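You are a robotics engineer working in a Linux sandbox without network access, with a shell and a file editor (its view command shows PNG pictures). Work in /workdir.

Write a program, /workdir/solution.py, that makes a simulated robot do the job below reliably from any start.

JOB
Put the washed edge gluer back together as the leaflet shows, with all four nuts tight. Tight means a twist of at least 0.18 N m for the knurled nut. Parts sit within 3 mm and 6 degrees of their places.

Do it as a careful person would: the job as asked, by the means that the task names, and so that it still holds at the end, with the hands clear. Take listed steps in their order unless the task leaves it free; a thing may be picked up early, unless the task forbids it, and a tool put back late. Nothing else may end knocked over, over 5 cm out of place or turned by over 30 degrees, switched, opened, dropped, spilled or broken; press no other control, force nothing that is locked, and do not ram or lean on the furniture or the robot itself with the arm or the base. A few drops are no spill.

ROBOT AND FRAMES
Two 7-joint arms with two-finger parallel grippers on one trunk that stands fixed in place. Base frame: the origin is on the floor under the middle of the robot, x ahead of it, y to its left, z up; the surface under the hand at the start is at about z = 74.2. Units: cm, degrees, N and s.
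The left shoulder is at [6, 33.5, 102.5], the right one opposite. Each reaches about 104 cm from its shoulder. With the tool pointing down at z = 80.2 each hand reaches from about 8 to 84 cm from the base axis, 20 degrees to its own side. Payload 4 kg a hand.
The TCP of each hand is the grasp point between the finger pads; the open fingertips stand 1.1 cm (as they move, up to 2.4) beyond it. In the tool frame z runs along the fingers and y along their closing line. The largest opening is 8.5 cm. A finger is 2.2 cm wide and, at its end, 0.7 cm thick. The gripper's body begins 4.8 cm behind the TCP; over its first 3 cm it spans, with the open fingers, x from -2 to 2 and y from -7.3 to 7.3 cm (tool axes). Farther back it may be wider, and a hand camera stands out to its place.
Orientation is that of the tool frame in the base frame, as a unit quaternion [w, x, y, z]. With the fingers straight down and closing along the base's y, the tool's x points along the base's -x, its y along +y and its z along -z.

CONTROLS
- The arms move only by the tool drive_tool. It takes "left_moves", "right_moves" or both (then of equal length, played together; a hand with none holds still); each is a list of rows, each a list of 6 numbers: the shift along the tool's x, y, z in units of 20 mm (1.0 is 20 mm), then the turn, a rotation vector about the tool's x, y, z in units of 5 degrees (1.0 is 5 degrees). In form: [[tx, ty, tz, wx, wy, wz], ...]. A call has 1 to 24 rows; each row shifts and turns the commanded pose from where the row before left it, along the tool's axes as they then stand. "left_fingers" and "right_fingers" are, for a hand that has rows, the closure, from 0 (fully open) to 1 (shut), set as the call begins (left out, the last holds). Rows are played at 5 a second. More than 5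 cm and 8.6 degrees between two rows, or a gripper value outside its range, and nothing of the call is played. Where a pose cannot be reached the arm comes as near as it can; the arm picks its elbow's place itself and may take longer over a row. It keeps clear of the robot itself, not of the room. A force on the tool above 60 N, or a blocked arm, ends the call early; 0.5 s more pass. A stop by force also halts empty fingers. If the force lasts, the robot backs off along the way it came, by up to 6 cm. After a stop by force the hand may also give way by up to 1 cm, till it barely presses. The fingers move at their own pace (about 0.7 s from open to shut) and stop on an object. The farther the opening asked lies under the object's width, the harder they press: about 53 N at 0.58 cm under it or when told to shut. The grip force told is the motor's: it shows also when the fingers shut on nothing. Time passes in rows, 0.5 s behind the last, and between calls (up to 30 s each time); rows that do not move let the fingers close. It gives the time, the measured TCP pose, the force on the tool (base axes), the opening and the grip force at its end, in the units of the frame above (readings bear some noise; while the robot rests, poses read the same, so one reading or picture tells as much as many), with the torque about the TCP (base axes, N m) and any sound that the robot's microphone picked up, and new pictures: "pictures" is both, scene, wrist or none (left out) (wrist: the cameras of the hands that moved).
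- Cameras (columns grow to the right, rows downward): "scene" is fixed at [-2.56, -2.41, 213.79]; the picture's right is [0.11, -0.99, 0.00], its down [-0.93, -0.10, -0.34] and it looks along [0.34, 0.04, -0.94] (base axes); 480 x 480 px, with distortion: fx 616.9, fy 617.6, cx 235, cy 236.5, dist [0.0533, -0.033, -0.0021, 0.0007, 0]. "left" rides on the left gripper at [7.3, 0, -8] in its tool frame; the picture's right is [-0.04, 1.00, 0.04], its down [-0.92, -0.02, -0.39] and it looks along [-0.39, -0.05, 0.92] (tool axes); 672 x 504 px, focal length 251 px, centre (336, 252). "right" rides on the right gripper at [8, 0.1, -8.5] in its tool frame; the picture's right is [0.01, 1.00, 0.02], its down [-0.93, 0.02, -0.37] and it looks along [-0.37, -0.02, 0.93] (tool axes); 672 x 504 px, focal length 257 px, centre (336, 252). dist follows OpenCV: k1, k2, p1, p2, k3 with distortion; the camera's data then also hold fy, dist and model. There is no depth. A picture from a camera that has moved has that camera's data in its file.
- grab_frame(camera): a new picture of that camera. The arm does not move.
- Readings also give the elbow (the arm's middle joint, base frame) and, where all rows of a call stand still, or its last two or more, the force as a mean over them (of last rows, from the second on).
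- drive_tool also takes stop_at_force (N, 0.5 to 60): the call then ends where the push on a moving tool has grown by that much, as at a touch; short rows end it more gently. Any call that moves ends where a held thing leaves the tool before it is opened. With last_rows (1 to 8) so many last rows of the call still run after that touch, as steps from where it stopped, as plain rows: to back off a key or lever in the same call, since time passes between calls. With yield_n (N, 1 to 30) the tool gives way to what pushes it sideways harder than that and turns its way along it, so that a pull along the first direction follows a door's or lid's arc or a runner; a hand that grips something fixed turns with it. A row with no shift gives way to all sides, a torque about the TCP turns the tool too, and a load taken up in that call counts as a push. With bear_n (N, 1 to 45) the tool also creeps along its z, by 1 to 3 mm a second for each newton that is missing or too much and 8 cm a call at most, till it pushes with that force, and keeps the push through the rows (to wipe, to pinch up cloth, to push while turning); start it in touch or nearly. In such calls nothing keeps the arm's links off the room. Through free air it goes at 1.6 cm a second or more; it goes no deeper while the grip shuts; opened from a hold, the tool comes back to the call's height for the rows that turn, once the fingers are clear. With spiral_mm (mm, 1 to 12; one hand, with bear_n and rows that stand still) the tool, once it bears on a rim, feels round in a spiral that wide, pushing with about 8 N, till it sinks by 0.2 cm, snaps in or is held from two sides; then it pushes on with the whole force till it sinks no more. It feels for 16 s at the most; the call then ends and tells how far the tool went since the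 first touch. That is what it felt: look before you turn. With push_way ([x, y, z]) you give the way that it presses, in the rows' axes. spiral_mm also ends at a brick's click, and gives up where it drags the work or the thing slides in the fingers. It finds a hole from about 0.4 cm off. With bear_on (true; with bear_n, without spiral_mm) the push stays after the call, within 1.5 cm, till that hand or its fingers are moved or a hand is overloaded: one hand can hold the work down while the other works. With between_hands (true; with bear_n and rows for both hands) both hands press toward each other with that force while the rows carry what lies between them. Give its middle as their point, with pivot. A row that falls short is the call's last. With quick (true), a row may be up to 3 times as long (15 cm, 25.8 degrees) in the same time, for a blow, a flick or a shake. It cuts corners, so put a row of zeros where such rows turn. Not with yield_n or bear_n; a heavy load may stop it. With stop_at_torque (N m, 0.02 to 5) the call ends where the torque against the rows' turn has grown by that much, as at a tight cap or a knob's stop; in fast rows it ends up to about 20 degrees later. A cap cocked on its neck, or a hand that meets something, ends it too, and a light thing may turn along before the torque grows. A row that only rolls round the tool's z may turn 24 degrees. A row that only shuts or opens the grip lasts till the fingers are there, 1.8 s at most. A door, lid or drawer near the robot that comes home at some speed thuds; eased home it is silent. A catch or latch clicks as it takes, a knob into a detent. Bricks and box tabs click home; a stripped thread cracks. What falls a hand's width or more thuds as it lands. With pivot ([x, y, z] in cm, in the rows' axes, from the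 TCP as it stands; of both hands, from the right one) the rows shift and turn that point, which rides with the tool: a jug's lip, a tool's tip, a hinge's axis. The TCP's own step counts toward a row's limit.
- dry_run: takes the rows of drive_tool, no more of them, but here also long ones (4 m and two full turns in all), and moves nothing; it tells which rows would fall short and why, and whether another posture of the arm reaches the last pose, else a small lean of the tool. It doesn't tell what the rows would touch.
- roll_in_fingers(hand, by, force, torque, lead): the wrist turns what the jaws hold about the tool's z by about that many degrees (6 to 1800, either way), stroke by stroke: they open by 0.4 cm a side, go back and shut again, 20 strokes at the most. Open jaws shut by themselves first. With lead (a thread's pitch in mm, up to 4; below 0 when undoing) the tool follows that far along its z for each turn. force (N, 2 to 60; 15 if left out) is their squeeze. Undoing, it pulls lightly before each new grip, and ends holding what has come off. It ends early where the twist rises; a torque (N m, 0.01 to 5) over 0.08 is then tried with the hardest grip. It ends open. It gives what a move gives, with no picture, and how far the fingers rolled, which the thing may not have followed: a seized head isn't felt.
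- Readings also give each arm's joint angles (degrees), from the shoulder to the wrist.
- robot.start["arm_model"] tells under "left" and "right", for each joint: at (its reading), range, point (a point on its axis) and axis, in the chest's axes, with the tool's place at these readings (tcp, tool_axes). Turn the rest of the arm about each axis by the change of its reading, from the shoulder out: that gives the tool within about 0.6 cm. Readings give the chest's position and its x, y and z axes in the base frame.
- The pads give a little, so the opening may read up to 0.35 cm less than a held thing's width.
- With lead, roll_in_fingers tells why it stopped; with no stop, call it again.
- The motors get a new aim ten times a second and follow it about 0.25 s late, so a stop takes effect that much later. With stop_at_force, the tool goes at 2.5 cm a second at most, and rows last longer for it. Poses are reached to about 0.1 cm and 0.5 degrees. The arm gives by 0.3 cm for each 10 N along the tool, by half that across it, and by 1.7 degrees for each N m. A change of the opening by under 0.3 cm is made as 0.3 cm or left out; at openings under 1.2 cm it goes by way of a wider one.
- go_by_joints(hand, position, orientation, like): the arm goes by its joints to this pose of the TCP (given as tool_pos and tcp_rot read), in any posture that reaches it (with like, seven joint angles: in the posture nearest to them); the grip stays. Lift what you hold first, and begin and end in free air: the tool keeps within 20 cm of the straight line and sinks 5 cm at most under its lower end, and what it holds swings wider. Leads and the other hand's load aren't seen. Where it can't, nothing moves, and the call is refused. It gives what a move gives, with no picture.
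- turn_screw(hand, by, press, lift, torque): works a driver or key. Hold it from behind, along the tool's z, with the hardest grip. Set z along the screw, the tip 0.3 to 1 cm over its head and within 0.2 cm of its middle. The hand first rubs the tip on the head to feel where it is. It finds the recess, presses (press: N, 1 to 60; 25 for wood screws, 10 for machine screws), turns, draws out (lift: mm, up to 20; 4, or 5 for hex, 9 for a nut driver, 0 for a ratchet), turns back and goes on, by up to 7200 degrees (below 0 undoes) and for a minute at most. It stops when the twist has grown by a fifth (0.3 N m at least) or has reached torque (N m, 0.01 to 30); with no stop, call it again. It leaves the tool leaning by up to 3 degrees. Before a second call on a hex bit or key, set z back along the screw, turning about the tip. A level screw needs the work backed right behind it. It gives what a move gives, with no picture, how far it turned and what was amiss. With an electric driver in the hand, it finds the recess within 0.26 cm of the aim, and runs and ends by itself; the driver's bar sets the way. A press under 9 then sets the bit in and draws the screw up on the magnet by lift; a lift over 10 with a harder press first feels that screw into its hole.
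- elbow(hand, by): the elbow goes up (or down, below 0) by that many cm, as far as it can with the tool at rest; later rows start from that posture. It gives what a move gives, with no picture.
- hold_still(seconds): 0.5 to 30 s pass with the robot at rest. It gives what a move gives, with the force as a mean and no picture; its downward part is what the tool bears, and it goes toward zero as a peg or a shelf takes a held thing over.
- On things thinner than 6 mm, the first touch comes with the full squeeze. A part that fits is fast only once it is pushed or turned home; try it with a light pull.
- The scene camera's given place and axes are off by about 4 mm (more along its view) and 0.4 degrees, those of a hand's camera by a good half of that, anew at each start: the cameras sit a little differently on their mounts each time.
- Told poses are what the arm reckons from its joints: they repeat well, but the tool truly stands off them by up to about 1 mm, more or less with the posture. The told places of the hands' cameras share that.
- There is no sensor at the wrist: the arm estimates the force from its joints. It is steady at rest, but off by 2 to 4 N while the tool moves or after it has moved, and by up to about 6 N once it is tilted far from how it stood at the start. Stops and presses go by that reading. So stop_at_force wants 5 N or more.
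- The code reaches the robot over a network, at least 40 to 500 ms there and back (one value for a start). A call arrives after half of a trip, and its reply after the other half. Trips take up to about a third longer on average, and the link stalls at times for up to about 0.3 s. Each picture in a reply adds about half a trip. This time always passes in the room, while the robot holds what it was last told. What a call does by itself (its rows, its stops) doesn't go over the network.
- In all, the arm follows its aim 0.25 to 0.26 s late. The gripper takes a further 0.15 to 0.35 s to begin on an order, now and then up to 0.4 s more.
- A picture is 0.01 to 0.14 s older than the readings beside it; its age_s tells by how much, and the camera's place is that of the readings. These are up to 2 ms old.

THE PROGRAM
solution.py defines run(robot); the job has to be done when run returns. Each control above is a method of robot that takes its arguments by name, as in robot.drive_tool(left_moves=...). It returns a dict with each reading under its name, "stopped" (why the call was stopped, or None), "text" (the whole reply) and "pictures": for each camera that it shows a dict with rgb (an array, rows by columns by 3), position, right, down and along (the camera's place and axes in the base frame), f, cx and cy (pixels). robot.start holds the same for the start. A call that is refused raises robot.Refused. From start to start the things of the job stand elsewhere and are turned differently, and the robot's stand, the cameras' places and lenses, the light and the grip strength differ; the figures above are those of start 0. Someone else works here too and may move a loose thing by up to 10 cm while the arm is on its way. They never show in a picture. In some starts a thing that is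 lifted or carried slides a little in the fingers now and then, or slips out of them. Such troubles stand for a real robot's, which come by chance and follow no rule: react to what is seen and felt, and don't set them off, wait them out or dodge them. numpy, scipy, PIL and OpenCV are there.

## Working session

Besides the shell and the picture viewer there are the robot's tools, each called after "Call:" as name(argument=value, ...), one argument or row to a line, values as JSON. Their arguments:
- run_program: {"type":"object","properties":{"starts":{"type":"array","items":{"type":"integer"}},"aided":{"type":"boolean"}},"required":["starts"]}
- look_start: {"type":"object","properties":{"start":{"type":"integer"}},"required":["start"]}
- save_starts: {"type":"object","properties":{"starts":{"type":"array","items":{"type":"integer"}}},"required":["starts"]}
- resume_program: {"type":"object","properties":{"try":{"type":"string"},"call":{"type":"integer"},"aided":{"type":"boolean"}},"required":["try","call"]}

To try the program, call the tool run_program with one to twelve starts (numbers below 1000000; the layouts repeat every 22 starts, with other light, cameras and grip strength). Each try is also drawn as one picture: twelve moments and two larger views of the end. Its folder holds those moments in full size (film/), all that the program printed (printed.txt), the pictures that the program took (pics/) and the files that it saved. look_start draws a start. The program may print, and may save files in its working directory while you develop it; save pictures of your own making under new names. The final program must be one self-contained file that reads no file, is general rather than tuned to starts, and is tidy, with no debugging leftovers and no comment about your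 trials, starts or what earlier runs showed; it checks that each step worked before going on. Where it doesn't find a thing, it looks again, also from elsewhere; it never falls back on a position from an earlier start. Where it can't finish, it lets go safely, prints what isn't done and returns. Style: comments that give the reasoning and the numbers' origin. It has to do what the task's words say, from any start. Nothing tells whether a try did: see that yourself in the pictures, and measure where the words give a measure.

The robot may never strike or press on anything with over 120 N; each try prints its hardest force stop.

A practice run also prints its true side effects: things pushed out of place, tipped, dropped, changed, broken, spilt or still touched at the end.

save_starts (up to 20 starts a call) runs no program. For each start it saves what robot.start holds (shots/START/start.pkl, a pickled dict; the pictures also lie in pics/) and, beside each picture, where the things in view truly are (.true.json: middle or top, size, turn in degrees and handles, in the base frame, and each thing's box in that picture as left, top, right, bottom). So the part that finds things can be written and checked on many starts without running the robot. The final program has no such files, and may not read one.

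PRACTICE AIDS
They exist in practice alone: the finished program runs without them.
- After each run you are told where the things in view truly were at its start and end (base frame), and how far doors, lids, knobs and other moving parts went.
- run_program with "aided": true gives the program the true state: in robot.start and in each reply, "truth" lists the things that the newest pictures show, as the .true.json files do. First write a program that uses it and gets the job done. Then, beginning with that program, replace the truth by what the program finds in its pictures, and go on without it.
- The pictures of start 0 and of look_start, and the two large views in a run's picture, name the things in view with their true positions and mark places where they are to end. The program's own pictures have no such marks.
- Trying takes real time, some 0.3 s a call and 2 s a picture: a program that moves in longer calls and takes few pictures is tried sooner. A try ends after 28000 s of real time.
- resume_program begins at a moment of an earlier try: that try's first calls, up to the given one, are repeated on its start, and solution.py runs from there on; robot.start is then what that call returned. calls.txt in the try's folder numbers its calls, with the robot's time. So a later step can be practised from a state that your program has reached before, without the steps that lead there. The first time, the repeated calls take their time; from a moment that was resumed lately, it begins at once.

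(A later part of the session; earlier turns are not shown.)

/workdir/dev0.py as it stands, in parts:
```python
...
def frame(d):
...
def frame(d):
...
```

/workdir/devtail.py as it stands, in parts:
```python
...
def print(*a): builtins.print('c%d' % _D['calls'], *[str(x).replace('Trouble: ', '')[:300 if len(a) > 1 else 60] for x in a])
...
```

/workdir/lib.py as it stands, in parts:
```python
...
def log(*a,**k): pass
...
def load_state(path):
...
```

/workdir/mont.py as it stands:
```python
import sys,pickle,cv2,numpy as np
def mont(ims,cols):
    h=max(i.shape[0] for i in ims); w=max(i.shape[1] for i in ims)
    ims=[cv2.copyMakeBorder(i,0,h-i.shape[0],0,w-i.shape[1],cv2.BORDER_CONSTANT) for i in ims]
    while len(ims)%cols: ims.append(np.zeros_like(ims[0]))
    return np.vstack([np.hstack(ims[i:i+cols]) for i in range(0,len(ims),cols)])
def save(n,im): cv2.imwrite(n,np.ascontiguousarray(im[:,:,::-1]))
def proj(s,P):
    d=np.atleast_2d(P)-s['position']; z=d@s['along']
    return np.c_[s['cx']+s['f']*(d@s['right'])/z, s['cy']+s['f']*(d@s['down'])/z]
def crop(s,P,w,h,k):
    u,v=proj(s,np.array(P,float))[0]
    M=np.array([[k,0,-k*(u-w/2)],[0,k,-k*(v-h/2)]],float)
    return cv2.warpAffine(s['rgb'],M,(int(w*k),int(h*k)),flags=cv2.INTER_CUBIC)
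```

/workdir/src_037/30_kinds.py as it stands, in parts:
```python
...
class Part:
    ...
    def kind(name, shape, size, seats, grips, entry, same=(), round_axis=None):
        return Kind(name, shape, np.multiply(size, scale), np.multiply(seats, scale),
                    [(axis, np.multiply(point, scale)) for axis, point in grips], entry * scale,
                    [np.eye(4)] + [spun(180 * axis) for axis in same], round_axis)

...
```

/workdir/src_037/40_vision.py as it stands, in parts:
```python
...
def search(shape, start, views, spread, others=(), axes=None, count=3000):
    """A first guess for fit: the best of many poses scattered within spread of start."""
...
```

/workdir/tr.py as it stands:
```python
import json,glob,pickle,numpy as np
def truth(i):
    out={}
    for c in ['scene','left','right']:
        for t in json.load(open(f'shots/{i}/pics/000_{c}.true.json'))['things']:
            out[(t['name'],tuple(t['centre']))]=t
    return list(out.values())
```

Call:
run_program(
  starts=[65,72,69,73,74,75,76,77],
  aided=true,
)

```text
start 65: the program ran to its end; ended at 1834 s after 500 calls; force stops 0; side effects: none; picture: runs/038_start65/film.png
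truly, at the start (base frame, cm): gluer frame middle [55.6, 5.4, 78.2], turned -70.0 degrees; glue pan middle [34.0, 32.2, 74.4], turned -49.0 degrees; glue roller middle [46.9, 34.0, 75.2], turned 167.0 degrees; pressure roller middle [62.5, 25.5, 76.2], turned -71.0 degrees; bearing block middle [34.9, -23.1, 74.8], turned -45.0 degrees; bearing cap middle [50.6, -29.7, 73.7], turned -79.0 degrees; bearing block middle [72.3, -30.6, 74.8], turned -136.0 degrees; bearing cap middle [41.5, -6.4, 73.7], turned 164.0 degrees; glue wiper middle [44.1, 24.6, 73.8], turned -67.0 degrees; feed table middle [39.8, -32.8, 73.4], turned 103.0 degrees; delivery table middle [46.7, -15.9, 73.4], turned -140.0 degrees; side guide middle [57.7, -35.8, 73.9], turned -24.0 degrees; knurled nut middle [66.1, -16.7, 73.6], turned -106.0 degrees; knurled nut middle [42.1, 13.0, 73.6], turned -24.0 degrees; knurled nut middle [67.0, -22.3, 73.6], turned 67.0 degrees; knurled nut middle [33.8, 13.4, 73.6], turned 156.0 degrees
truly, at the end (base frame, cm): gluer frame middle [55.5, 5.4, 78.2], turned -69.0 degrees; glue pan middle [55.5, 5.4, 75.8], turned -69.0 degrees; glue roller middle [55.8, 4.7, 77.8], turned -69.0 degrees; pressure roller middle [55.6, 5.4, 81.3], turned -69.0 degrees; bearing block middle [53.4, 11.1, 79.6], turned 111.0 degrees; bearing cap middle [53.4, 11.1, 82.0], turned 110.0 degrees; bearing block middle [57.7, -0.2, 79.6], turned -70.0 degrees; bearing cap middle [57.7, -0.1, 82.0], turned -69.0 degrees; glue wiper middle [58.3, 6.4, 78.2], turned -69.0 degrees; feed table middle [50.0, 3.4, 79.5], turned -70.0 degrees; delivery table middle [61.5, 7.7, 79.5], turned -69.0 degrees; side guide middle [48.2, 4.7, 80.7], turned 111.0 degrees; knurled nut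 middle [55.8, 11.9, 83.3], turned 51.0 degrees; knurled nut middle [51.1, 10.2, 83.3], turned -79.0 degrees; knurled nut middle [60.0, 0.7, 83.3], turned -120.0 degrees; knurled nut middle [55.3, -1.1, 83.3], turned -31.0 degrees
c320 the knurled nut did not come up
c382 the delivery table did not come up
c415 stopped (left hand): the held thing left the tool; the comma
c500 The gluer is put together and its four nuts are tight.

start 72: the program ran to its end; ended at 4983 s after 1293 calls; force stops 0; side effects: gluer delivery on the floor; picture: runs/038_start72/film.png
truly, at the start (base frame, cm): gluer frame middle [58.1, -8.7, 79.3], turned -110.0 degrees; glue pan middle [38.7, 18.3, 75.4], turned -168.0 degrees; glue roller middle [48.5, 11.7, 76.2], turned 115.0 degrees; pressure roller middle [64.8, 20.3, 77.2], turned 95.0 degrees; bearing block middle [61.0, -26.7, 75.8], turned 18.0 degrees; bearing cap middle [48.0, -37.4, 74.7], turned 138.0 degrees; bearing block middle [48.5, -22.5, 75.8], turned -30.0 degrees; bearing cap middle [66.2, -37.9, 74.7], turned -80.0 degrees; glue wiper middle [51.9, 35.2, 74.8], turned -36.0 degrees; feed table middle [41.1, -17.8, 74.4], turned -80.0 degrees; delivery table middle [37.2, -36.2, 74.4], turned -155.0 degrees; side guide middle [32.8, -23.3, 74.9], turned 24.0 degrees; knurled nut middle [40.3, 2.4, 74.6], turned -1.0 degrees; knurled nut middle [38.0, 5.7, 74.6], turned -7.0 degrees; knurled nut middle [33.3, -5.6, 74.6], turned -90.0 degrees; knurled nut middle [38.1, -28.1, 74.6], turned 137.0 degrees
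truly, at the end (base frame, cm): gluer frame middle [58.1, -8.7, 79.3], turned -110.0 degrees; glue pan middle [58.1, -8.7, 76.8], turned -110.0 degrees; glue roller middle [57.8, -9.3, 78.9], turned -110.0 degrees; pressure roller middle [58.1, -8.7, 82.5], turned -110.0 degrees; bearing block middle [55.9, -14.4, 80.7], turned -110.0 degrees; bearing cap middle [60.2, -3.0, 83.2], turned -110.0 degrees; bearing block middle [60.2, -2.9, 80.7], turned 70.0 degrees; bearing cap middle [56.0, -14.4, 83.2], turned 70.0 degrees; glue wiper middle [60.9, -9.7, 79.2], turned -110.0 degrees; feed table middle [41.1, -17.8, 74.4], turned -80.0 degrees; delivery table middle [1.4, 75.0, 0.4], turned -141.0 degrees; side guide middle [32.8, -23.3, 74.9], turned 24.0 degrees; knurled nut middle [58.3, -15.3, 84.4], turned -163.0 degrees; knurled nut middle [53.6, -13.6, 84.4], turned -33.0 degrees; knurled nut middle [57.8, -2.1, 84.4], turned 127.0 degrees; knurled nut middle [62.6, -3.8, 84.4], turned -49.0 degrees
c202 stopped (right hand): the held thing left the tool; the comm
c269 stopped in row 5 (right hand): the held thing left the tool;
c490 stopped (right hand): the held thing left the tool; the comm
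c521 stopped (right hand): the held thing left the tool; the comm
c599 the delivery table is not in sight
c676 the delivery table is not in sight
c751 the delivery table is not in sight
c830 the delivery table is not in sight
c908 the delivery table is not in sight
c984 the delivery table is not in sight
c1062 the delivery table is not in sight
c1138 the delivery table is not in sight
c1214 the delivery table is not in sight
c1292 the delivery table is not in sight
c1293 Not done: still to be fitted are delivery table, feed table,

start 69: the program ran to its end; ended at 1911 s after 507 calls; force stops 0; side effects: none; picture: runs/038_start69/film.png
truly, at the start (base frame, cm): gluer frame middle [57.4, 2.1, 79.6], turned -99.0 degrees; glue pan middle [41.3, 24.4, 75.9], turned -84.0 degrees; glue roller middle [50.5, 36.9, 76.7], turned -72.0 degrees; pressure roller middle [68.0, 18.8, 76.2], turned 136.0 degrees; bearing block middle [38.6, -11.4, 76.2], turned -40.0 degrees; bearing cap middle [62.6, 32.3, 75.2], turned -163.0 degrees; bearing block middle [48.1, -32.6, 76.2], turned 153.0 degrees; bearing cap middle [39.8, -2.4, 75.2], turned 11.0 degrees; glue wiper middle [42.7, -25.0, 75.3], turned -105.0 degrees; feed table middle [39.3, 11.9, 74.9], turned 170.0 degrees; delivery table middle [52.8, -22.5, 74.9], turned 66.0 degrees; side guide middle [56.1, -33.2, 75.4], turned 47.0 degrees; knurled nut middle [77.1, 7.3, 75.1], turned 60.0 degrees; knurled nut middle [67.3, -22.6, 75.1], turned -145.0 degrees; knurled nut middle [66.8, -30.3, 75.1], turned -119.0 degrees; knurled nut middle [46.3, -17.6, 75.1], turned -42.0 degrees
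truly, at the end (base frame, cm): gluer frame middle [57.4, 2.1, 79.6], turned -99.0 degrees; glue pan middle [57.4, 2.0, 77.2], turned -99.0 degrees; glue roller middle [57.3, 1.4, 79.3], turned -100.0 degrees; pressure roller middle [57.4, 2.1, 82.7], turned -100.0 degrees; bearing block middle [58.4, 7.9, 81.0], turned -99.0 degrees; bearing cap middle [56.4, -3.8, 83.4], turned 81.0 degrees; bearing block middle [56.4, -3.8, 81.0], turned -99.0 degrees; bearing cap middle [58.4, 7.9, 83.4], turned -99.0 degrees; glue wiper middle [60.3, 1.6, 79.6], turned -99.0 degrees; feed table middle [51.6, 3.0, 80.9], turned -100.0 degrees; delivery table middle [63.5, 1.1, 80.9], turned -99.0 degrees; side guide middle [50.7, 5.0, 82.1], turned 80.0 degrees; knurled nut middle [60.8, 7.5, 84.6], turned -106.0 degrees; knurled nut middle [54.0, -3.4, 84.6], turned 140.0 degrees; knurled nut middle [58.9, -4.2, 84.6], turned 52.0 degrees; knurled nut middle [56.0, 8.3, 84.6], turned 122.0 degrees
truly, parts that move: small blank side panel turns from 180 (shut) to 0 (open) degrees: -0 at the start, -0 to -0 on the way, -0 at the end
c391 stopped in row 3 (right hand): the held thing left the tool;
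c465 stopped (right hand): the held thing left the tool; the comm
c507 The gluer is put together and its four nuts are tight.

start 73: the program ran to its end; ended at 1919 s after 472 calls; force stops 0; side effects: none; picture: runs/038_start73/film.png
truly, at the start (base frame, cm): gluer frame middle [59.6, 3.4, 78.3], turned 15.0 degrees; glue pan middle [47.4, 18.2, 74.6], turned 175.0 degrees; glue roller middle [74.7, 39.2, 75.4], turned -178.0 degrees; pressure roller middle [71.1, 25.3, 74.4], turned -70.0 degrees; bearing block middle [57.2, -34.2, 74.9], turned 52.0 degrees; bearing cap middle [64.6, -18.0, 73.8], turned 53.0 degrees; bearing block middle [67.4, -28.6, 74.9], turned -60.0 degrees; bearing cap middle [57.3, 18.2, 73.8], turned 118.0 degrees; glue wiper middle [49.8, -27.7, 73.9], turned -118.0 degrees; feed table middle [42.5, -18.2, 73.5], turned 14.0 degrees; delivery table middle [42.8, 7.9, 73.5], turned -96.0 degrees; side guide middle [51.2, -12.9, 74.0], turned 50.0 degrees; knurled nut middle [77.9, -17.7, 73.7], turned 25.0 degrees; knurled nut middle [54.9, -26.0, 73.7], turned -5.0 degrees; knurled nut middle [49.0, 30.9, 73.7], turned -28.0 degrees; knurled nut middle [73.8, -11.1, 73.7], turned -151.0 degrees
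truly, at the end (base frame, cm): gluer frame middle [59.6, 3.4, 78.3], turned 15.0 degrees; glue pan middle [59.7, 3.4, 75.9], turned 15.0 degrees; glue roller middle [60.4, 3.6, 78.0], turned 15.0 degrees; pressure roller middle [59.7, 3.4, 81.5], turned -165.0 degrees; bearing block middle [53.8, 1.9, 79.8], turned 14.0 degrees; bearing cap middle [53.7, 1.9, 82.2], turned 15.0 degrees; bearing block middle [65.5, 4.9, 79.8], turned 15.0 degrees; bearing cap middle [65.5, 4.9, 82.2], turned 15.0 degrees; glue wiper middle [58.9, 6.2, 78.3], turned 15.0 degrees; feed table middle [61.2, -2.3, 79.7], turned 14.0 degrees; delivery table middle [58.1, 9.6, 79.7], turned 15.0 degrees; side guide middle [59.7, -4.1, 80.9], turned 15.0 degrees; knurled nut middle [64.9, 7.4, 83.5], turned -59.0 degrees; knurled nut middle [66.2, 2.5, 83.5], turned -22.0 degrees; knurled nut middle [53.1, 4.3, 83.5], turned -163.0 degrees; knurled nut middle [54.4, -0.6, 83.5], turned 101.0 degrees
c472 The gluer is put together and its four nuts are tight.

start 74: the program ran to its end; ended at 2345 s after 543 calls; force stops 0; side effects: none; picture: runs/038_start74/film.png
truly, at the start (base frame, cm): gluer frame middle [58.6, 3.3, 78.8], turned -69.0 degrees; glue pan middle [41.6, 1.2, 75.2], turned 37.0 degrees; glue roller middle [49.7, 21.8, 76.0], turned 110.0 degrees; pressure roller middle [72.6, 25.0, 75.1], turned 91.0 degrees; bearing block middle [65.5, -15.2, 75.5], turned -147.0 degrees; bearing cap middle [37.6, 23.1, 74.4], turned -122.0 degrees; bearing block middle [73.8, -4.1, 75.5], turned 97.0 degrees; bearing cap middle [55.7, -31.1, 74.4], turned -170.0 degrees; glue wiper middle [56.1, -14.3, 74.5], turned -172.0 degrees; feed table middle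 [43.8, -14.8, 74.2], turned 44.0 degrees; delivery table middle [71.5, -27.5, 74.2], turned 26.0 degrees; side guide middle [74.8, 4.2, 74.6], turned 55.0 degrees; knurled nut middle [52.9, -22.4, 74.4], turned 38.0 degrees; knurled nut middle [40.4, 13.7, 74.4], turned -27.0 degrees; knurled nut middle [39.5, -6.4, 74.4], turned 63.0 degrees; knurled nut middle [41.6, -23.9, 74.4], turned 2.0 degrees
truly, at the end (base frame, cm): gluer frame middle [58.5, 3.3, 78.8], turned -70.0 degrees; glue pan middle [58.6, 3.3, 76.5], turned -70.0 degrees; glue roller middle [58.8, 2.6, 78.5], turned -69.0 degrees; pressure roller middle [58.5, 3.3, 81.9], turned -69.0 degrees; bearing block middle [60.6, -2.2, 80.2], turned 110.0 degrees; bearing cap middle [56.4, 8.7, 82.6], turned 110.0 degrees; bearing block middle [56.5, 8.8, 80.2], turned 111.0 degrees; bearing cap middle [60.6, -2.2, 82.6], turned 111.0 degrees; glue wiper middle [61.2, 4.3, 78.8], turned -70.0 degrees; feed table middle [53.2, 1.3, 80.1], turned -69.0 degrees; delivery table middle [64.2, 5.4, 80.1], turned -70.0 degrees; side guide middle [51.4, 2.5, 81.3], turned 111.0 degrees; knurled nut middle [62.8, -1.3, 83.8], turned -17.0 degrees; knurled nut middle [54.2, 7.9, 83.8], turned -90.0 degrees; knurled nut middle [58.3, -3.0, 83.8], turned 18.0 degrees; knurled nut middle [58.7, 9.6, 83.8], turned -60.0 degrees
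c53 the glue pan did not come up
c89 the glue pan has slipped
c225 the fingers missed the pressure roller
c296 the bearing cap did not come up
c543 The gluer is put together and its four nuts are tight.

start 75: the program ran to its end; ended at 1891 s after 462 calls; force stops 0; side effects: none; picture: runs/038_start75/film.png
truly, at the start (base frame, cm): gluer frame middle [59.7, -3.0, 78.4], turned 118.0 degrees; glue pan middle [45.7, 26.1, 74.6], turned -97.0 degrees; glue roller middle [58.0, 22.7, 75.8], turned -172.0 degrees; pressure roller middle [68.5, 19.8, 74.5], turned -72.0 degrees; bearing block middle [41.5, -13.7, 74.9], turned -63.0 degrees; bearing cap middle [35.3, 13.5, 73.8], turned 137.0 degrees; bearing block middle [66.3, -23.9, 74.9], turned -31.0 degrees; bearing cap middle [49.5, -33.3, 73.8], turned -170.0 degrees; glue wiper middle [42.1, -40.5, 73.9], turned -121.0 degrees; feed table middle [36.2, -1.2, 73.6], turned -170.0 degrees; delivery table middle [42.5, -23.7, 73.6], turned -100.0 degrees; side guide middle [52.2, -21.6, 74.0], turned -124.0 degrees; knurled nut middle [74.9, -15.5, 73.7], turned 11.0 degrees; knurled nut middle [39.1, -8.8, 73.7], turned -32.0 degrees; knurled nut middle [34.6, 22.6, 73.7], turned -126.0 degrees; knurled nut middle [33.9, -10.0, 73.7], turned 92.0 degrees
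truly, at the end (base frame, cm): gluer frame middle [59.7, -3.0, 78.4], turned 118.0 degrees; glue pan middle [59.7, -3.1, 75.9], turned -62.0 degrees; glue roller middle [59.4, -2.4, 78.0], turned 118.0 degrees; pressure roller middle [59.7, -3.1, 81.5], turned -62.0 degrees; bearing block middle [62.5, -8.3, 79.8], turned -62.0 degrees; bearing cap middle [62.5, -8.3, 82.2], turned 118.0 degrees; bearing block middle [56.9, 2.3, 79.8], turned -63.0 degrees; bearing cap middle [56.9, 2.3, 82.2], turned -63.0 degrees; glue wiper middle [57.1, -4.4, 78.3], turned 117.0 degrees; feed table middle [64.9, -0.3, 79.7], turned 118.0 degrees; delivery table middle [54.2, -6.0, 79.7], turned 118.0 degrees; side guide middle [66.9, -1.2, 80.9], turned -62.0 degrees; knurled nut middle [64.7, -7.2, 83.5], turned -138.0 degrees; knurled nut middle [54.7, 1.1, 83.5], turned 3.0 degrees; knurled nut middle [59.1, 3.4, 83.5], turned 142.0 degrees; knurled nut middle [60.3, -9.5, 83.5], turned -16.0 degrees
c252 the knurled nut did not come up
c317 the fingers missed the knurled nut
c462 The gluer is put together and its four nuts are tight.

start 76: the program ran to its end; ended at 1732 s after 395 calls; force stops 0; side effects: none; picture: runs/038_start76/film.png
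truly, at the start (base frame, cm): gluer frame middle [54.9, -3.4, 79.1], turned -81.0 degrees; glue pan middle [34.6, 2.4, 75.4], turned -168.0 degrees; glue roller middle [48.0, 23.9, 76.1], turned 82.0 degrees; pressure roller middle [39.8, 16.9, 75.3], turned -99.0 degrees; bearing block middle [62.1, -22.7, 75.7], turned 142.0 degrees; bearing cap middle [50.2, -20.5, 74.6], turned -6.0 degrees; bearing block middle [67.3, -15.6, 75.7], turned 173.0 degrees; bearing cap middle [43.4, -35.6, 74.6], turned -102.0 degrees; glue wiper middle [65.5, 9.0, 74.7], turned -16.0 degrees; feed table middle [40.7, -16.8, 74.3], turned 174.0 degrees; delivery table middle [61.0, -32.1, 74.3], turned 62.0 degrees; side guide middle [35.0, 19.3, 74.8], turned -58.0 degrees; knurled nut middle [34.8, -22.8, 74.5], turned 132.0 degrees; knurled nut middle [45.7, -26.3, 74.5], turned -94.0 degrees; knurled nut middle [38.2, -39.9, 74.5], turned -119.0 degrees; knurled nut middle [35.4, -29.8, 74.5], turned -108.0 degrees
truly, at the end (base frame, cm): gluer frame middle [55.0, -3.5, 79.1], turned -81.0 degrees; glue pan middle [55.0, -3.4, 76.7], turned -82.0 degrees; glue roller middle [55.1, -4.2, 78.7], turned -81.0 degrees; pressure roller middle [55.0, -3.5, 82.2], turned 98.0 degrees; bearing block middle [55.9, -9.4, 80.5], turned -81.0 degrees; bearing cap middle [55.8, -9.3, 82.9], turned 98.0 degrees; bearing block middle [54.1, 2.4, 80.5], turned -81.0 degrees; bearing cap middle [54.1, 2.5, 82.9], turned 98.0 degrees; glue wiper middle [57.8, -3.0, 79.1], turned -81.0 degrees; feed table middle [49.2, -4.3, 80.4], turned -81.0 degrees; delivery table middle [61.1, -2.6, 80.4], turned -81.0 degrees; side guide middle [47.7, -2.8, 81.6], turned 99.0 degrees; knurled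 nut middle [53.4, -9.8, 84.2], turned -178.0 degrees; knurled nut middle [58.3, -9.0, 84.2], turned -59.0 degrees; knurled nut middle [56.5, 2.8, 84.2], turned -76.0 degrees; knurled nut middle [51.6, 2.1, 84.2], turned -117.0 degrees
c395 The gluer is put together and its four nuts are tight.

start 77: the program ran to its end; ended at 1672 s after 405 calls; force stops 0; side effects: none; picture: runs/038_start77/film.png
truly, at the start (base frame, cm): gluer frame middle [44.0, 5.2, 79.2], turned 153.0 degrees; glue pan middle [31.5, 14.0, 75.4], turned -126.0 degrees; glue roller middle [31.9, 32.6, 76.2], turned 150.0 degrees; pressure roller middle [64.7, 26.7, 75.3], turned -15.0 degrees; bearing block middle [60.8, 8.7, 75.7], turned 41.0 degrees; bearing cap middle [30.8, -23.9, 74.6], turned -166.0 degrees; bearing block middle [50.0, -25.3, 75.7], turned 21.0 degrees; bearing cap middle [39.8, -28.1, 74.6], turned -96.0 degrees; glue wiper middle [24.7, 15.2, 74.7], turned -108.0 degrees; feed table middle [44.4, -18.9, 74.3], turned -17.0 degrees; delivery table middle [47.7, -41.6, 74.3], turned -5.0 degrees; side guide middle [55.5, -30.5, 74.8], turned -64.0 degrees; knurled nut middle [60.6, -5.7, 74.5], turned -158.0 degrees; knurled nut middle [30.6, -11.2, 74.5], turned 2.0 degrees; knurled nut middle [28.6, -2.2, 74.5], turned 103.0 degrees; knurled nut middle [52.3, -16.7, 74.5], turned 69.0 degrees
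truly, at the end (base frame, cm): gluer frame middle [44.0, 5.2, 79.2], turned 153.0 degrees; glue pan middle [44.0, 5.2, 76.7], turned 153.0 degrees; glue roller middle [43.4, 5.5, 78.9], turned 153.0 degrees; pressure roller middle [44.0, 5.2, 82.5], turned -27.0 degrees; bearing block middle [38.5, 8.0, 80.7], turned 153.0 degrees; bearing cap middle [38.4, 8.0, 83.2], turned -27.0 degrees; bearing block middle [49.6, 2.4, 80.7], turned 153.0 degrees; bearing cap middle [49.5, 2.4, 83.2], turned -27.0 degrees; glue wiper middle [42.7, 2.5, 79.2], turned 153.0 degrees; feed table middle [46.7, 10.6, 80.6], turned 154.0 degrees; delivery table middle [41.1, -0.7, 80.6], turned 153.0 degrees; side guide middle [49.0, 11.0, 81.9], turned -27.0 degrees; knurled nut middle [37.3, 5.7, 84.5], turned 25.0 degrees; knurled nut middle [48.4, 0.1, 84.5], turned -39.0 degrees; knurled nut middle [50.7, 4.7, 84.5], turned 18.0 degrees; knurled nut middle [39.6, 10.3, 84.5], turned 22.0 degrees
c405 The gluer is put together and its four nuts are tight.
```

```bash
cd /workdir && cat > lg.sh <<'E'
#!/bin/bash
# lg.sh RUN from to [width]
echo "== $1 $2-$3"; awk -v a=$2 -v b=$3 '{c=substr($1,2)+0; if(c>=a&&c<=b)print}' /workdir/runs/$1/log.txt | cut -c1-${4:-190}
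E
chmod +x lg.sh; ./lg.sh 038_start72 475 545; sed -n '484,492p;514,524p' runs/038_start72/calls.txt; ./lg.sh 038_start74 44 120; python fin.py 038
```

```text
== 038_start72 475-545
c479 2089s  frame [0.01 0.01 -0.03] 0.10 0.80 #80
c479 2089s  check  [0.03 0.02 0.05] 0.10 0.92 vs truth [0.03 -0.01 0.04] #81
c479 2089s --- checkpoint, real 2710 s
c479 2089s plan delivery table 19.02 right <[0.00 0.48 1.80] yaw -90.0 tilt 180.0> 
c483 2105s take delivery table right moved [0.03 0.02] like 0.96 vs truth [-0.05 0.01 0.02] yaw -155 tilt 0 #82
c483 2105s  way_round [131 81]
c485 2110s  down [-0.02 0.05 0.02]
c486 2112s  width 5.44 5.42 80.30
c487 2112s  held kept [0.01 0.02 0.06] 0.10 [0.98 0.93 0.83] like 0.99 w 0.02 vs truth [-0.04 0.03 -0.04] yaw -155 tilt 0 #83
c488 2116s  lifted [-2.30 1.20 -2.50]
c488 2116s  carry 15.18
c490 2120s    ! go_by_joints stopped (right hand): the held thing left the tool; the commanded pose is now the measured one heard: thud
c490 2120s TROUBLE stopped (right hand): the held thing left the tool; the commanded pose is now the measured one
c492 2123s --- checkpoint, real 2737 s
c498 2136s found delivery table 0.99 <[55.76 -26.07 74.42] yaw 41.9 tilt 180.0> vs truth [-0.04 0.03 0.02] yaw 42 tilt 180
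c510 2182s  way_round [422 372 378 561]
c510 2182s inspect delivery table 0.98 <[55.77 -26.07 74.36] yaw 41.9 tilt 179.8> vs truth [-0.03 0.03 -0.04] yaw 42 tilt 180 #84
c510 2182s plan delivery table 93.97 right <[0.00 0.60 -2.05] yaw 90.0 tilt 36.0> [DETOUR <[37.00 -2.00 78.50] yaw -143.4 tilt 90.0>]
c515 2196s take delivery table right moved [0.10 0.05] like 0.99 vs truth [0.06 0.01 0.02] yaw 42 tilt 180 #85
c517 2201s  down [-0.05 -0.00 -0.01]
c518 2203s  width 5.44 5.42 79.30
c519 2207s  lifted [-0.40 0.20 -1.20]
c519 2207s  carry 18.41
c521 2219s    ! go_by_joints stopped (right hand): the held thing left the tool; the commanded pose is now the measured one heard: thud, thud, thud
c521 2219s TROUBLE stopped (right hand): the held thing left the tool; the commanded pose is now the measured one
c523 2222s --- checkpoint, real 2818 s
c536 2263s tumbled [0.08 0.09 0.09 0.10 0.12 0.24] <[56.47 -14.50 79.05] yaw -30.1 tilt 100.2> vs truth [47.97 -38.00 74.25] yaw 155 tilt 66
484 2107.0 s drive_tool
485 2109.6 s drive_tool
486 2111.8 s drive_tool
487 2111.9 s grab_frame
488 2116.3 s drive_tool
489 2117.9 s drive_tool
490 2120.4 s go_by_joints
491 2121.6 s drive_tool
492 2123.4 s drive_tool
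514 2196.4 s drive_tool
515 2196.6 s grab_frame
516 2198.3 s drive_tool
517 2200.9 s drive_tool
518 2203.1 s drive_tool
519 2207.1 s drive_tool
520 2209.0 s drive_tool
521 2219.1 s go_by_joints
522 2220.2 s drive_tool
523 2222.1 s drive_tool
524 2232.1 s go_by_joints
== 038_start74 44-120
c47 154s take glue pan left moved [0.03 0.00] like 0.98 vs truth [-0.01 -0.03 0.03] #1
c49 159s  down [0.02 0.01 0.06]
c50 162s  width 5.36 5.36 88.30
c51 162s  held kept [-0.00 0.06 -0.00] 0.36 [0.62 0.57 0.47] like 0.76 w 0.00 vs truth [0.02 0.02 0.02] #2
c52 166s    ! drive_tool stopped in row 17 (left hand): the held thing left the tool; the commanded pose is now the measured one
c52 166s  lift stopped in row 17 (left hand): the held thing left the tool; the commanded pose is now the measured one [0.30 0.40 -0.30]
c53 168s TROUBLE the glue pan did not come up
c54 170s --- checkpoint, real 280 s
c60 180s found glue pan 1.00 <[42.53 1.73 75.23] yaw 38.5 tilt 0.0> vs truth [-0.07 0.03 0.03]
c72 231s  way_round [399 399 943 943]
c72 231s inspect glue pan 0.99 <[42.56 1.72 75.31] yaw -141.4 tilt 0.2> vs truth [-0.04 0.02 0.11] #3
c72 231s plan glue pan 3.70 left <[-1.48 -0.00 1.76] yaw 180.0 tilt 180.0> 
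c77 249s take glue pan left moved [0.07 0.15] like 0.99 vs truth [-0.09 -0.03 0.03] #4
c79 255s  down [0.03 -0.01 -0.03]
c80 257s  width 5.36 5.36 88.60
c81 257s  held kept [0.01 0.04 -0.03] 0.05 [0.64 0.59 0.47] like 0.75 w 0.00 vs truth [-0.06 -0.05 0.05] #5
c82 262s  lifted [0.80 -0.80 -0.40]
c82 262s  carry 15.42
c86 272s  held kept [0.00 0.02 0.01] 0.59 [0.74 0.70 0.65] like 0.84 w 0.00 vs truth [0.04 0.06 0.08] #6
c86 272s  frame [-0.01 0.00 0.09] 0.04 0.80 #7
c87 277s    ! drive_tool stopped in row 19 (left hand): the held thing left the tool; the commanded pose is now the measured one
c88 282s  lifted [-0.10 -0.60 -0.80]
c89 282s  held SUNK [-0.00 -0.00 -1.05] 0.08 [0.05 0.20 0.09] like 0.00 w -5.36 vs truth [0.01 0.08 1.31] #8
c89 282s TROUBLE the glue pan has slipped
c91 286s --- checkpoint, real 365 s
c97 297s found glue pan 0.96 <[58.57 3.26 76.54] yaw 111.5 tilt 0.0> vs truth [-0.03 -0.04 0.04]
c109 346s  way_round [171 171 704 704]
c109 346s inspect glue pan 0.98 <[58.57 3.26 76.58] yaw -68.5 tilt 0.1> vs truth [-0.03 -0.04 0.08] #9
c109 346s plan glue pan 7.95 left <[-1.48 -0.00 1.76] yaw 180.0 tilt 180.0> 
c114 358s take glue pan left moved [0.02 0.14] like 0.96 vs truth [-0.02 -0.03 0.08] #10
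c116 364s  down [0.05 -0.02 0.03]
c117 366s  width 5.36 5.36 88.30
c118 366s  held kept [0.00 0.01 -0.05] 0.49 [0.76 0.71 0.54] like 0.78 w 0.00 vs truth [-0.03 -0.03 0.14] #11
c119 371s  lifted [0.00 -1.50 -0.80]
c119 371s  carry 15.48
038_start65 15 glue pan [0.   0.   0.11] y0 t0; bearing block [-0.09  0.08  0.06] y0 t0; bearing cap [-0.09  0.08  0.05] y-1 t0; bearing cap [-0.06  0.08  0.05] y0 t0; glue wiper [0.07 0.07 0.13] y0 t0; feed table [-0.1   0.04  0.12] y-1 t0; delivery table [0.   0.14 0.12] y0 t0; side guide [-0.16  0.12  0.09] y0 t0; knurled nut [0.03 0.14 0.11] y0 t0; knurled nut [-0.07  0.08  0.11] y0 t0; knurled nut [0.01 0.05 0.11] y0 t0; knurled nut [ 0.01 -0.05  0.11] y0 t0
038_start69 15 bearing cap [ 0.07 -0.06  0.06] y0 t0; glue wiper [0.04 0.08 0.09] y0 t0; feed table [ 0.02 -0.05  0.1 ] y-1 t0; delivery table [ 0.03 -0.02  0.1 ] y0 t0
038_start72 15 bearing block [ 0.01 -0.12  0.03] y0 t0; -; -; -
038_start73 15 glue pan [ 0.1  -0.03  0.08] y0 t0; glue roller [ 0.1  -0.01  0.05] y0 t0; bearing block [0.06 0.05 0.09] y-1 t0; bearing block [ 0.04 -0.08  0.09] y0 t0; feed table [0.07 0.04 0.15] y-1 t0; delivery table [0.16 0.03 0.15] y0 t0; knurled nut [ 0.1  -0.01  0.1 ] y0 t0; knurled nut [ 0.09 -0.08  0.1 ] y0 t0; knurled nut [0.01 0.05 0.1 ] y0 t0
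038_start74 15 glue pan [0.03 0.09 0.09] y0 t0; bearing block [0.07 0.09 0.04] y0 t0; bearing cap [ 0.03 -0.13  0.1 ] y0 t0; bearing cap [0.07 0.09 0.1 ] y1 t0; feed table [0.07 0.06 0.1 ] y1 t0; side guide [0.08 0.04 0.1 ] y1 t0; knurled nut [-0.03  0.07  0.1 ] y0 t0; knurled nut [ 0.03 -0.07  0.1 ] y0 t0; knurled nut [0.03 0.06 0.1 ] y0 t0; knurled nut [-0.03 -0.06  0.1 ] y0 t0
038_start75 15 feed table [-0.06  0.04  0.11] y0 t0; delivery table [-0.07 -0.03  0.11] y0 t0; knurled nut [-0.06  0.03  0.09] y0 t0; knurled nut [-0.07  0.    0.09] y0 t0
038_start76 15 glue pan [-0.1   0.02  0.12] y-1 t0; bearing cap [-0.11 -0.12  0.08] y-1 t0; bearing cap [-0.1   0.05  0.08] y-1 t0; glue wiper [-0.06 -0.05  0.14] y0 t0; feed table [-0.12  0.02  0.15] y0 t0; delivery table [ 0.07 -0.09  0.15] y0 t0; side guide [-0.03  0.06  0.12] y0 t0; knurled nut [ 0.01 -0.1   0.15] y0 t0; knurled nut [-0.02 -0.06  0.15] y0 t0; knurled nut [-0.02  0.01  0.15] y0 t0; knurled nut [-0.1  -0.02  0.15] y0 t0
038_start77 15 feed table [0.05 0.08 0.08] y1 t0; delivery table [-0.09  0.06  0.08] y0 t0; side guide [0.05 0.02 0.1 ] y0 t0
```

```bash
cd /workdir && grep -n -A13 "plan bearing cap" runs/038_start65/log.txt | cut -c1-170; grep -c FELT runs/03[68]*/log.txt; grep -B4 -A1 FELT runs/03[68]*/log.txt | cut -c6-190 | grep -v -E "carry|lifted" | head -50; sed -n '229,264p' runs/037_start65/calls.txt | tr '\n' ';'
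```

```text
104:c167 401s plan bearing cap 4.20 right <[-0.00 -0.00 1.28] yaw 180.0 tilt 180.0> 
105-c172 412s take bearing cap right moved [0.07 0.03] like 0.98 vs truth [0.00 0.06 0.08] #37
106-c174 417s  down [-0.05 0.02 0.08]
107-c175 419s  width 6.69 6.65 43.40
108-c176 419s  held kept [-0.00 -0.03 0.06] 0.02 [0.91 0.86 0.77] like 0.89 w 0.04 vs truth [0.01 0.10 0.02] #38
109-c177 423s  lifted [-0.60 -0.80 -0.90]
110-c177 423s  carry 14.74
111-c181 433s  held kept [-0.00 -0.03 0.17] 0.14 [0.90 0.84 0.70] like 0.90 w 0.04 vs truth [0.04 0.09 -0.10] #39
112-c181 433s  frame [0.07 0.06 -0.06] 0.13 0.82 #40
113-c183 438s  seated [0.02 0.02 0.97] [-0.10 -1.60 2.60]
114-c184 444s    ! drive_tool stopped in row 10 (right hand): it sank and bears again, or is held from two sides; the commanded pose is now 
115-c184 444s  FELT [0.02 -0.03 -0.02] [0.10 -1.70 2.30]
116-c189 450s  frame [-0.00 -0.01 -0.03] 0.04 0.72 #41
117-c189 450s  check  [-0.03 0.01 0.04] 0.07 0.90 vs truth [-0.01 0.13 0.08] #42
--
119:c189 450s plan bearing cap 8.85 right <[0.00 0.00 1.28] yaw 0.0 tilt 180.0> 
120-c193 457s take bearing cap right moved [0.05 0.29] like 0.98 vs truth [-0.02 0.14 0.08] #43
121-c195 461s  down [-0.05 -0.02 0.04]
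122-c196 463s  width 6.69 6.65 43.60
123-c197 463s  held kept [-0.01 -0.02 0.02] 0.17 [0.94 0.89 0.77] like 0.96 w 0.04 vs truth [-0.04 0.13 0.06] #44
124-c198 468s  lifted [-1.80 -0.80 -1.20]
125-c198 468s  carry 14.68
126-c202 481s  held kept [-0.01 -0.00 0.04] 0.20 [0.86 0.82 0.77] like 0.88 w 0.04 vs truth [0.17 -0.04 0.09] #45
127-c202 481s  frame [-0.04 0.04 -0.04] 0.10 0.80 #46
128-c204 485s  seated [0.04 0.02 2.21] [-2.00 -1.00 2.00]
129-c205 490s    ! drive_tool stopped in row 10 (right hand): it sank and bears again, or is held from two sides; the commanded pose is now 
130-c205 490s  FELT [-0.01 -0.28 1.18] [0.20 -0.60 3.50]
131-c206 492s  lifted [0.30 -1.90 -1.30]
132-c207 492s  held kept [-0.02 -0.01 -0.01] 0.24 [0.77 0.72 0.77] like 0.85 w 0.04 vs truth [0.05 -0.09 0.15] #47
runs/036_start46/log.txt:4
runs/036_start49/log.txt:1
runs/036_start54/log.txt:4
runs/036_start55/log.txt:3
runs/036_start56/log.txt:2
runs/036_start57/log.txt:3
runs/036_start58/log.txt:3
runs/036_start59/log.txt:1
runs/036_start60/log.txt:3
runs/036_start62/log.txt:3
runs/038_start65/log.txt:5
runs/038_start69/log.txt:4
runs/038_start72/log.txt:2
runs/038_start73/log.txt:3
runs/038_start74/log.txt:4
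runs/038_start75/log.txt:2
runs/038_start76/log.txt:1
runs/038_start77/log.txt:3
036_start46/log.txt-c96 245s  held SLID [-0.33 -0.00 0.43] 12.03 [0.20 0.18 0.73] like 0.92 w 0.04 vs truth [-0.10 0.17 -0.18] yaw -80 tilt 13 #15
036_start46/log.txt-c96 245s  frame [-0.03 -0.01 -0.03] 0.08 0.77 #16
036_start46/log.txt-c98 251s  seated [0.08 0.11 1.50] [-0.90 2.80 1.60]
036_start46/log.txt-c99 254s    ! drive_tool stopped in row 10 (left hand): it sank and bears again, or is held from two sides; the commanded pose is now t
036_start46/log.txt:c99 254s  FELT [-0.18 0.35 0.30] [-1.70 1.50 -1.50]
036_start46/log.txt-c104 261s  frame [0.02 -0.02 0.00] 0.08 0.67 #17

036_start46/log.txt-c117 294s  held kept [-0.03 0.02 0.01] 0.52 [0.95 0.90 0.80] like 0.96 w 0.00 vs truth [0.01 0.08 0.01] #21
036_start46/log.txt-c117 294s  frame [-0.02 -0.03 0.03] 0.03 0.71 #22
036_start46/log.txt-c119 300s  seated [0.02 -0.01 4.53] [0.00 1.20 -1.10]
036_start46/log.txt:c120 320s  FELT [0.13 0.05 0.03] [-4.90 3.40 8.70]
036_start46/log.txt-c125 326s  frame [0.02 0.01 0.00] 0.61 0.59 #23

036_start46/log.txt-c182 459s  held kept [0.00 0.04 0.19] 0.32 [0.96 0.91 0.81] like 0.89 w 0.00 vs truth [-0.06 0.02 0.01] #39
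036_start46/log.txt-c182 459s  frame [-0.02 -0.07 -0.01] 0.05 0.81 #40
036_start46/log.txt-c184 465s  seated [0.07 0.03 1.13] [-0.90 0.30 1.70]
036_start46/log.txt-c185 469s    ! drive_tool stopped in row 10 (right hand): it sank and bears again, or is held from two sides; the commanded pose is now 
036_start46/log.txt:c185 469s  FELT [0.01 -0.03 0.10] [-0.90 -1.20 2.60]
036_start46/log.txt-c190 476s  frame [-0.02 -0.01 -0.01] 0.03 0.75 #41

036_start46/log.txt-c203 509s  held kept [-0.01 -0.02 0.06] 0.15 [0.96 0.91 0.81] like 0.95 w 0.00 vs truth [0.04 -0.00 0.01] #45
036_start46/log.txt-c203 509s  frame [0.02 0.01 -0.03] 0.03 0.82 #46
036_start46/log.txt-c205 515s  seated [0.04 0.03 1.01] [-2.40 -0.20 1.00]
036_start46/log.txt:c206 533s  FELT [-0.00 -0.03 0.11] [5.20 1.30 5.70]
036_start46/log.txt-c211 539s  frame [0.03 0.05 0.01] 0.22 0.79 #47

036_start49/log.txt-c286 738s  held SUNK [-0.01 0.06 0.51] 0.41 [0.20 0.87 0.76] like 0.87 w 0.02 vs truth [0.12 0.10 -0.04] yaw -83 tilt 2 #49
036_start49/log.txt-c286 738s  frame [0.02 -0.03 0.03] 0.00 0.75 #50
036_start49/log.txt-c288 743s  seated [0.02 0.04 1.90] [0.00 0.80 1.40]
036_start49/log.txt-c289 749s    ! drive_tool stopped in row 10 (left hand): it sank and bears again, or is held from two sides; the commanded pose is now t
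036_start49/log.txt:c289 749s  FELT [0.03 0.26 -0.01] [0.00 -1.50 1.50]
036_start49/log.txt-c294 756s  frame [-0.03 0.03 0.01] 0.01 0.76 #51

036_start54/log.txt-c119 333s  held kept [-0.02 0.03 0.13] 0.68 [0.96 0.91 0.81] like 0.93 w 0.01 vs truth [0.00 0.04 -0.10] #21
036_start54/log.txt-c119 333s  frame [-0.05 -0.03 -0.02] 0.05 0.82 #22
036_start54/log.txt-c121 340s  seated [0.07 -0.06 4.44] [-2.00 1.10 -2.50]
036_start54/log.txt-c122 346s    ! drive_tool stopped in row 10 (right hand): it sank and bears again, or is held from two sides; the commanded pose is now 
036_start54/log.txt:c122 346s  FELT [0.00 0.05 -0.05] [0.30 -0.40 -3.00]
036_start54/log.txt-c127 353s  frame [0.01 0.01 -0.03] 0.02 0.74 #23

036_start54/log.txt-c140 401s  held kept [-0.03 0.02 0.01] 0.34 [0.95 0.91 0.82] like 0.88 w 0.01 vs truth [-0.01 0.04 -0.03] #27
036_start54/log.txt-c140 401s  frame [-0.02 0.06 -0.06] 0.07 0.90 #28
036_start54/log.txt-c142 408s  seated [0.06 -0.05 4.58] [-0.60 -2.00 -1.40]
036_start54/log.txt-c143 414s    ! drive_tool stopped in row 10 (right hand): it sank and bears again, or is held from two sides; the commanded pose is now 
036_start54/log.txt:c143 414s  FELT [0.05 -0.07 0.11] [-0.60 -0.70 -0.90]
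036_start54/log.txt-c148 421s  frame [-0.02 -0.05 -0.02] 0.00 0.73 #29

036_start54/log.txt-c229 638s  held kept [-0.01 0.03 0.09] 0.06 [0.84 0.79 0.67] like 0.83 w 0.01 vs truth [-0.13 -0.08 -0.05] #48
036_start54/log.txt-c229 638s  frame [-0.00 -0.01 -0.00] 0.02 0.83 #49
036_start54/log.txt-c231 644s  seated [0.05 0.02 0.96] [-0.30 -0.30 1.20]
229 617.7 s drive_tool;230 620.3 s drive_tool;231 620.4 s grab_frame;232 622.0 s drive_tool;233 622.1 s grab_frame;234 624.6 s drive_tool;235 627.4 s go_by_joints;236 631.1 s go_by_joints;237 633.3 s drive_tool;238 633.4 s grab_frame;239 635.0 s drive_tool;240 637.7 s drive_tool;241 639.7 s drive_tool;242 639.8 s grab_frame;243 644.0 s drive_tool;244 645.6 s drive_tool;245 652.9 s go_by_joints;246 653.9 s drive_tool;247 654.0 s grab_frame;248 655.6 s drive_tool;249 658.0 s drive_tool;250 662.8 s drive_tool;251 664.9 s drive_tool;252 665.0 s grab_frame;253 666.9 s drive_tool;254 669.4 s drive_tool;255 673.6 s drive_tool;256 675.6 s drive_tool;257 675.7 s grab_frame;258 677.3 s drive_tool;259 679.7 s drive_tool;260 684.1 s drive_tool;261 686.3 s drive_tool;262 687.5 s drive_tool;263 690.9 s go_by_joints;264 692.5 s drive_tool;
```

```bash
cd /workdir && cat > t29.py <<'E'
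"""seating statistics"""
import glob,re,sys,collections
import numpy as np
S=collections.defaultdict(list)
for f in sorted(sum((glob.glob('runs/%s*/log.txt'%p) for p in sys.argv[1:]),[])):
    cur=None
    for l in open(f).read().splitlines():
        m=re.search(r' plan (\D+) \S+ (\w+)',l)
        if m: cur=[f[5:16].replace('_start','/')+' '+l.split()[0]+m.group(2)[0]]; S[m.group(1)].append(cur)
        m=re.search(r' (seated|FELT) \[(\S+) (\S+) (\S+)\]',l)
        if m: cur.append((m.group(1)[0],*map(float,m.groups()[1:])))
for k,v in S.items():
    v=[x for x in v if len(x)>1]
    if not v: continue
    print(k,len(v),'direct',sum(len(x)==2 for x in v),'felt ok at',sorted(round(x[1][3],1) for x in v if len(x)==3 and x[2][0]=='F' and x[2][3]<.35))
    for x in v:
        if len(x)>3 or len(x)==3 and not(x[2][0]=='F' and x[2][3]<.35): print('    ',x[0],' '.join('%s(%.2f %.2f %.2f)'%e if e[0]=='F' else 's%.2f'%e[3] for e in x[1:]))
E
python t29.py 023 036 038;  ./lg.sh 038_start65 206 225
```

```text
glue pan 28 direct 25 felt ok at [0.4, 0.4, 0.5]
glue roller 28 direct 28 felt ok at []
glue wiper 28 direct 23 felt ok at [0.8, 0.9, 1.0, 1.0, 1.5]
bearing block 56 direct 34 felt ok at [4.3, 4.3, 4.3, 4.4, 4.4, 4.4, 4.5, 4.5, 4.5, 4.5, 4.5, 4.5, 4.5, 4.5, 4.6, 4.6, 4.6, 4.7, 4.7, 5.4]
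     036/62 c253r s5.69 F(0.08 -0.03 4.68) s4.60 F(0.06 -0.03 0.05)
     038/69 c125l s0.36 F(0.04 -0.02 0.36) s4.47 F(0.03 0.01 0.06)
pressure roller 29 direct 27 felt ok at [0.4, 0.4]
bearing cap 56 direct 26 felt ok at [0.9, 0.9, 1.0, 1.0, 1.0, 1.0, 1.0, 1.0, 1.0, 1.0, 1.0, 1.0, 1.0, 1.0, 1.0, 1.0, 1.0, 1.1, 1.1, 1.1, 1.1, 1.1, 1.1, 1.1, 1.2, 1.9, 2.2]
     023/21 c196l s1.95 F(0.07 -0.04 1.04) s0.07
     038/65 c189r s2.21 F(-0.01 -0.28 1.18) s2.22 F(-0.01 -0.14 0.23)
     038/69 c193l s2.20 F(-0.05 0.01 1.27) s1.19 F(-0.11 -0.02 0.26)
knurled nut 36 direct 36 felt ok at []
delivery table 26 direct 26 felt ok at []
feed table 26 direct 26 felt ok at []
side guide 26 direct 24 felt ok at [0.9, 1.3]
== 038_start65 206-225
c206 492s  lifted [0.30 -1.90 -1.30]
c207 492s  held kept [-0.02 -0.01 -0.01] 0.24 [0.77 0.72 0.77] like 0.85 w 0.04 vs truth [0.05 -0.09 0.15] #47
c207 492s  frame [0.00 0.01 -0.04] 0.02 0.78 #48
c209 495s  seated [0.04 0.06 2.22] [0.40 0.20 2.60]
c210 501s    ! drive_tool stopped in row 10 (right hand): it sank and bears again, or is held from two sides; the commanded pose is now 
c210 501s  FELT [-0.01 -0.14 0.23] [1.20 -2.40 2.80]
c215 506s  frame [-0.02 0.02 -0.06] 0.09 0.73 #49
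c215 506s  check  [-0.11 0.02 -0.11] 0.19 0.92 vs truth [-0.09 0.20 -0.10] #50
c215 506s --- checkpoint, real 550 s
c215 506s plan knurled nut 1.37 left <[0.00 0.00 2.05] yaw 0.0 tilt 180.0> 
c220 523s take knurled nut left moved [0.09 0.00] like 0.96 vs truth [0.06 0.05 0.08] #51
c222 527s  down [0.01 -0.04 0.08]
c223 529s  width 2.49 2.47 43.90
c224 529s  held kept [0.00 -0.03 0.00] 0.10 [0.95 0.90 0.80] like 0.95 w 0.02 vs truth [-0.01 0.03 0.08] #52
c225 534s  lifted [-1.40 -0.20 -1.60]
c225 534s  carry 15.41
```

```bash
cd /workdir && cat > t30.py <<'E'
"""how far slipped parts went"""
from lib import *
for d in sorted(sum((glob.glob('runs/%s*'%p) for p in sys.argv[1:]),[])):
    L=open(d+'/log.txt').read().splitlines(); last=-9
    for i,l in enumerate(L):
        if '!' in l and 'left the tool' in l:
            cp=next((x for x in L[i:] if 'checkpoint' in x),None)
            if not cp: continue
            w,_=load_state(d+'/state_%s.pkl'%cp.split()[0][1:]); p=next(p for p in w.parts if p.seat is None)
            ins=next((m for x in L[i:] for m in [re.search(r'inspect \D+ (\S+) <\[(\S+) (\S+) (\S+)\] yaw \S+ tilt (\S+)>',x)] if m and float(m.group(1))>.66),None)
            s=p.last_seen[:3,3]; e=np.array(list(map(float,ins.groups()[1:4]))) if ins else s*np.nan
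            edge=w.relief.low[0]+np.median([np.flatnonzero(c).min() for c in w.relief.bare.T if c.any()])
            print(d[5:].replace('_start','/'),l.split()[0],p.kind.name,'h%.0f'%(s[2]-w.bench),'edge %.0f'%(s[0]-edge),'gluer %.0f'%np.linalg.norm((s-w.frame[:3,3])[:2]),'went',(e-s)[:2].round(),'z%.1f'%(e[2]-w.bench),'tilt',ins and ins.group(5))
E
python t30.py 023 036 038; python t19.py | cut -c1-200
```

```text
0 [48, 62] l3/16 l9/17 r67/16 r5/16 r4/16 l31/16 r49/26 r35/26 l5/15 r2/15 r0/15 l36D/16 r27/15 r3/15 r5/15
1 [53, 62] r9/16 l9/17 l55/16 l48/26 r3/16 l0/16 r6/15 r4/15 r1/15 r1/15 l0/15 r0/15 l2/15 r32/15 l4/15
2 [51, 62] l4/16 l13/18 l101/16 l6/16 r2/16 l20/16 r6/26 r5/15 l0/16 r1/16 r34/26 l9/16 r27/21 l8/15 r7/15
3 [52, 62] l5/16 l16/25 r65/16 r2/16 l6/16 l20/16 l5/14 l62/26 r2/15 r0/15 l59D/26 r2/15 r7/15 l2/15 r7/15
4 [53, 62] l4/16 l13/18 l50/16 r44/19 r27/26 l1/16 r6/15 r4/15 r0/16 l3/16 r0/16 r1/16 r9/15 r1/15 r5/15
5 [46, 62] r4/16 l14/16 l74/16 r4/16 r38/26 l1/15 l49/26 r5/14 l0/15 l2/15 r0/15 l9/15 r2D/14 r2/15 r7/15
6 [58, 62] r9/16 r14/17 l125/26 r4/16 r3/16 l18/17 r6/26 r3/15 r0/16 r8/16 r4/16 r0/16 r19/15 r1/15 r31/15
7 [46, 62] l4/16 l18/26 r61/16 r4/16 r31/16 l13/17 r4/15 ? l0/15 r28/15 r44D/26 r1D/16 l3/15 r2/15 r3/15
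8 [50, 62] l5/15 l10/16 l80/16 r68/17 r3/15 l2/15 r4/14 l14/14 r0/15 l0/15 r0/15 r9/15 r13/15 r2/15 l77/26
9 [50, 62] l4/16 l15/18 r57/16 r4/16 r4/16 l14/17 r4/15 l11/15 r39D/16 l21/15 r0/15 r0/15 r3/15 l8/15 r11/15
10 [55, 62] r4/16 l11/17 l59/16 r10/16 r5/16 l1/16 r6/15 r4/15 r22/15 r7/15 r16/15 r0/15 r3/18 r3/15 r11/15
11 [50, 62] r13/16 ? r54/17 l37/19 r5/16 l1/25 r12/15 r29/15 r1/16 r22/26 l10/16 r4/16 r1/15 r6/15 r9/16
12 [48, 62] l6/16 l16/18 l52/17 r2/16 r6/16 l6/26 r3/15 l4/15 l0/16 r0/16 r0/16 r1/16 r1/15 r7/15 r8/16
13 [53, 62] l6/15 l9/16 r75/16 r6/15 r5/15 l30/15 r5/14 r34/15 r0/15 r1/15 l0/15 r36D/15 r2/15 r1/15 r7/15
14 [53, 62] l10/15 l13/16 r83/16 r4/15 r5/15 l6/15 l6/14 r4/14 r0/15 r46/26 r0/15 r14/15 r49/26 r4/15 r6/15
15 [46, 62] r11/15 l25/16 r64D/26 l4/16 r6/16 l1/15 l6/14 r5/14 r0/15 r0/15 r18/15 r8D/15 l14/26 l3/15 l8/26
16 [57, 62] l4/16 l13/18 r74/16 l3/16 r2/16 l17/15 r4/14 r7/14 l6/15 r22/15 r2/15 r7/15 r1/15 r2/15 l6/15
17 [56, 62] l5/16 l14/26 r49/16 r2/16 r30/16 l3/26 r3/15 r8/15 l8/16 l0/16 r1/16 r0/25 r28/15 r4/15 r3/15
18 [51, 62] l9/16 l14/17 r111/26 r6/16 r13/16 l3/25 l4/15 r6/15 l0/15 r0/15 r7/15 r4D/15 r63/15 r2/15 r6/15
19 [42, 62] l17/16 l8/26 r65/16 r7/16 l6/16 l3/16 l5/15 l21/15 r2/15 l1/15 r2/15 r31D/26 l1/15 l7/15 l9/15
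20 [44, 62] l6/15 l11/16 r81/22 r3/16 r8/16 l1/15 r4/14 l11/14 l0/15 r0/15 r1/21 l38/15 l4/15 l4/15 r8/15
21 [47, 62] l34/16 l10/17 l57/16 r23/16 r6/25 l7/16 r4/15 l7/15 r6/15 l3/15 r0/26 r9/15 l6/15 r13/15 r5/15Traceback (most recent call last):
  File "/workdir/t30.py", line 11, in <module>
    s=p.last_seen[:3,3]; e=np.array(list(map(float,ins.groups()[1:4]))) if ins else s*np.nan
      ~~~~~~~~~~~^^^^^^
IndexError: too many indices for array: array is 1-dimensional, but 2 were indexed
```

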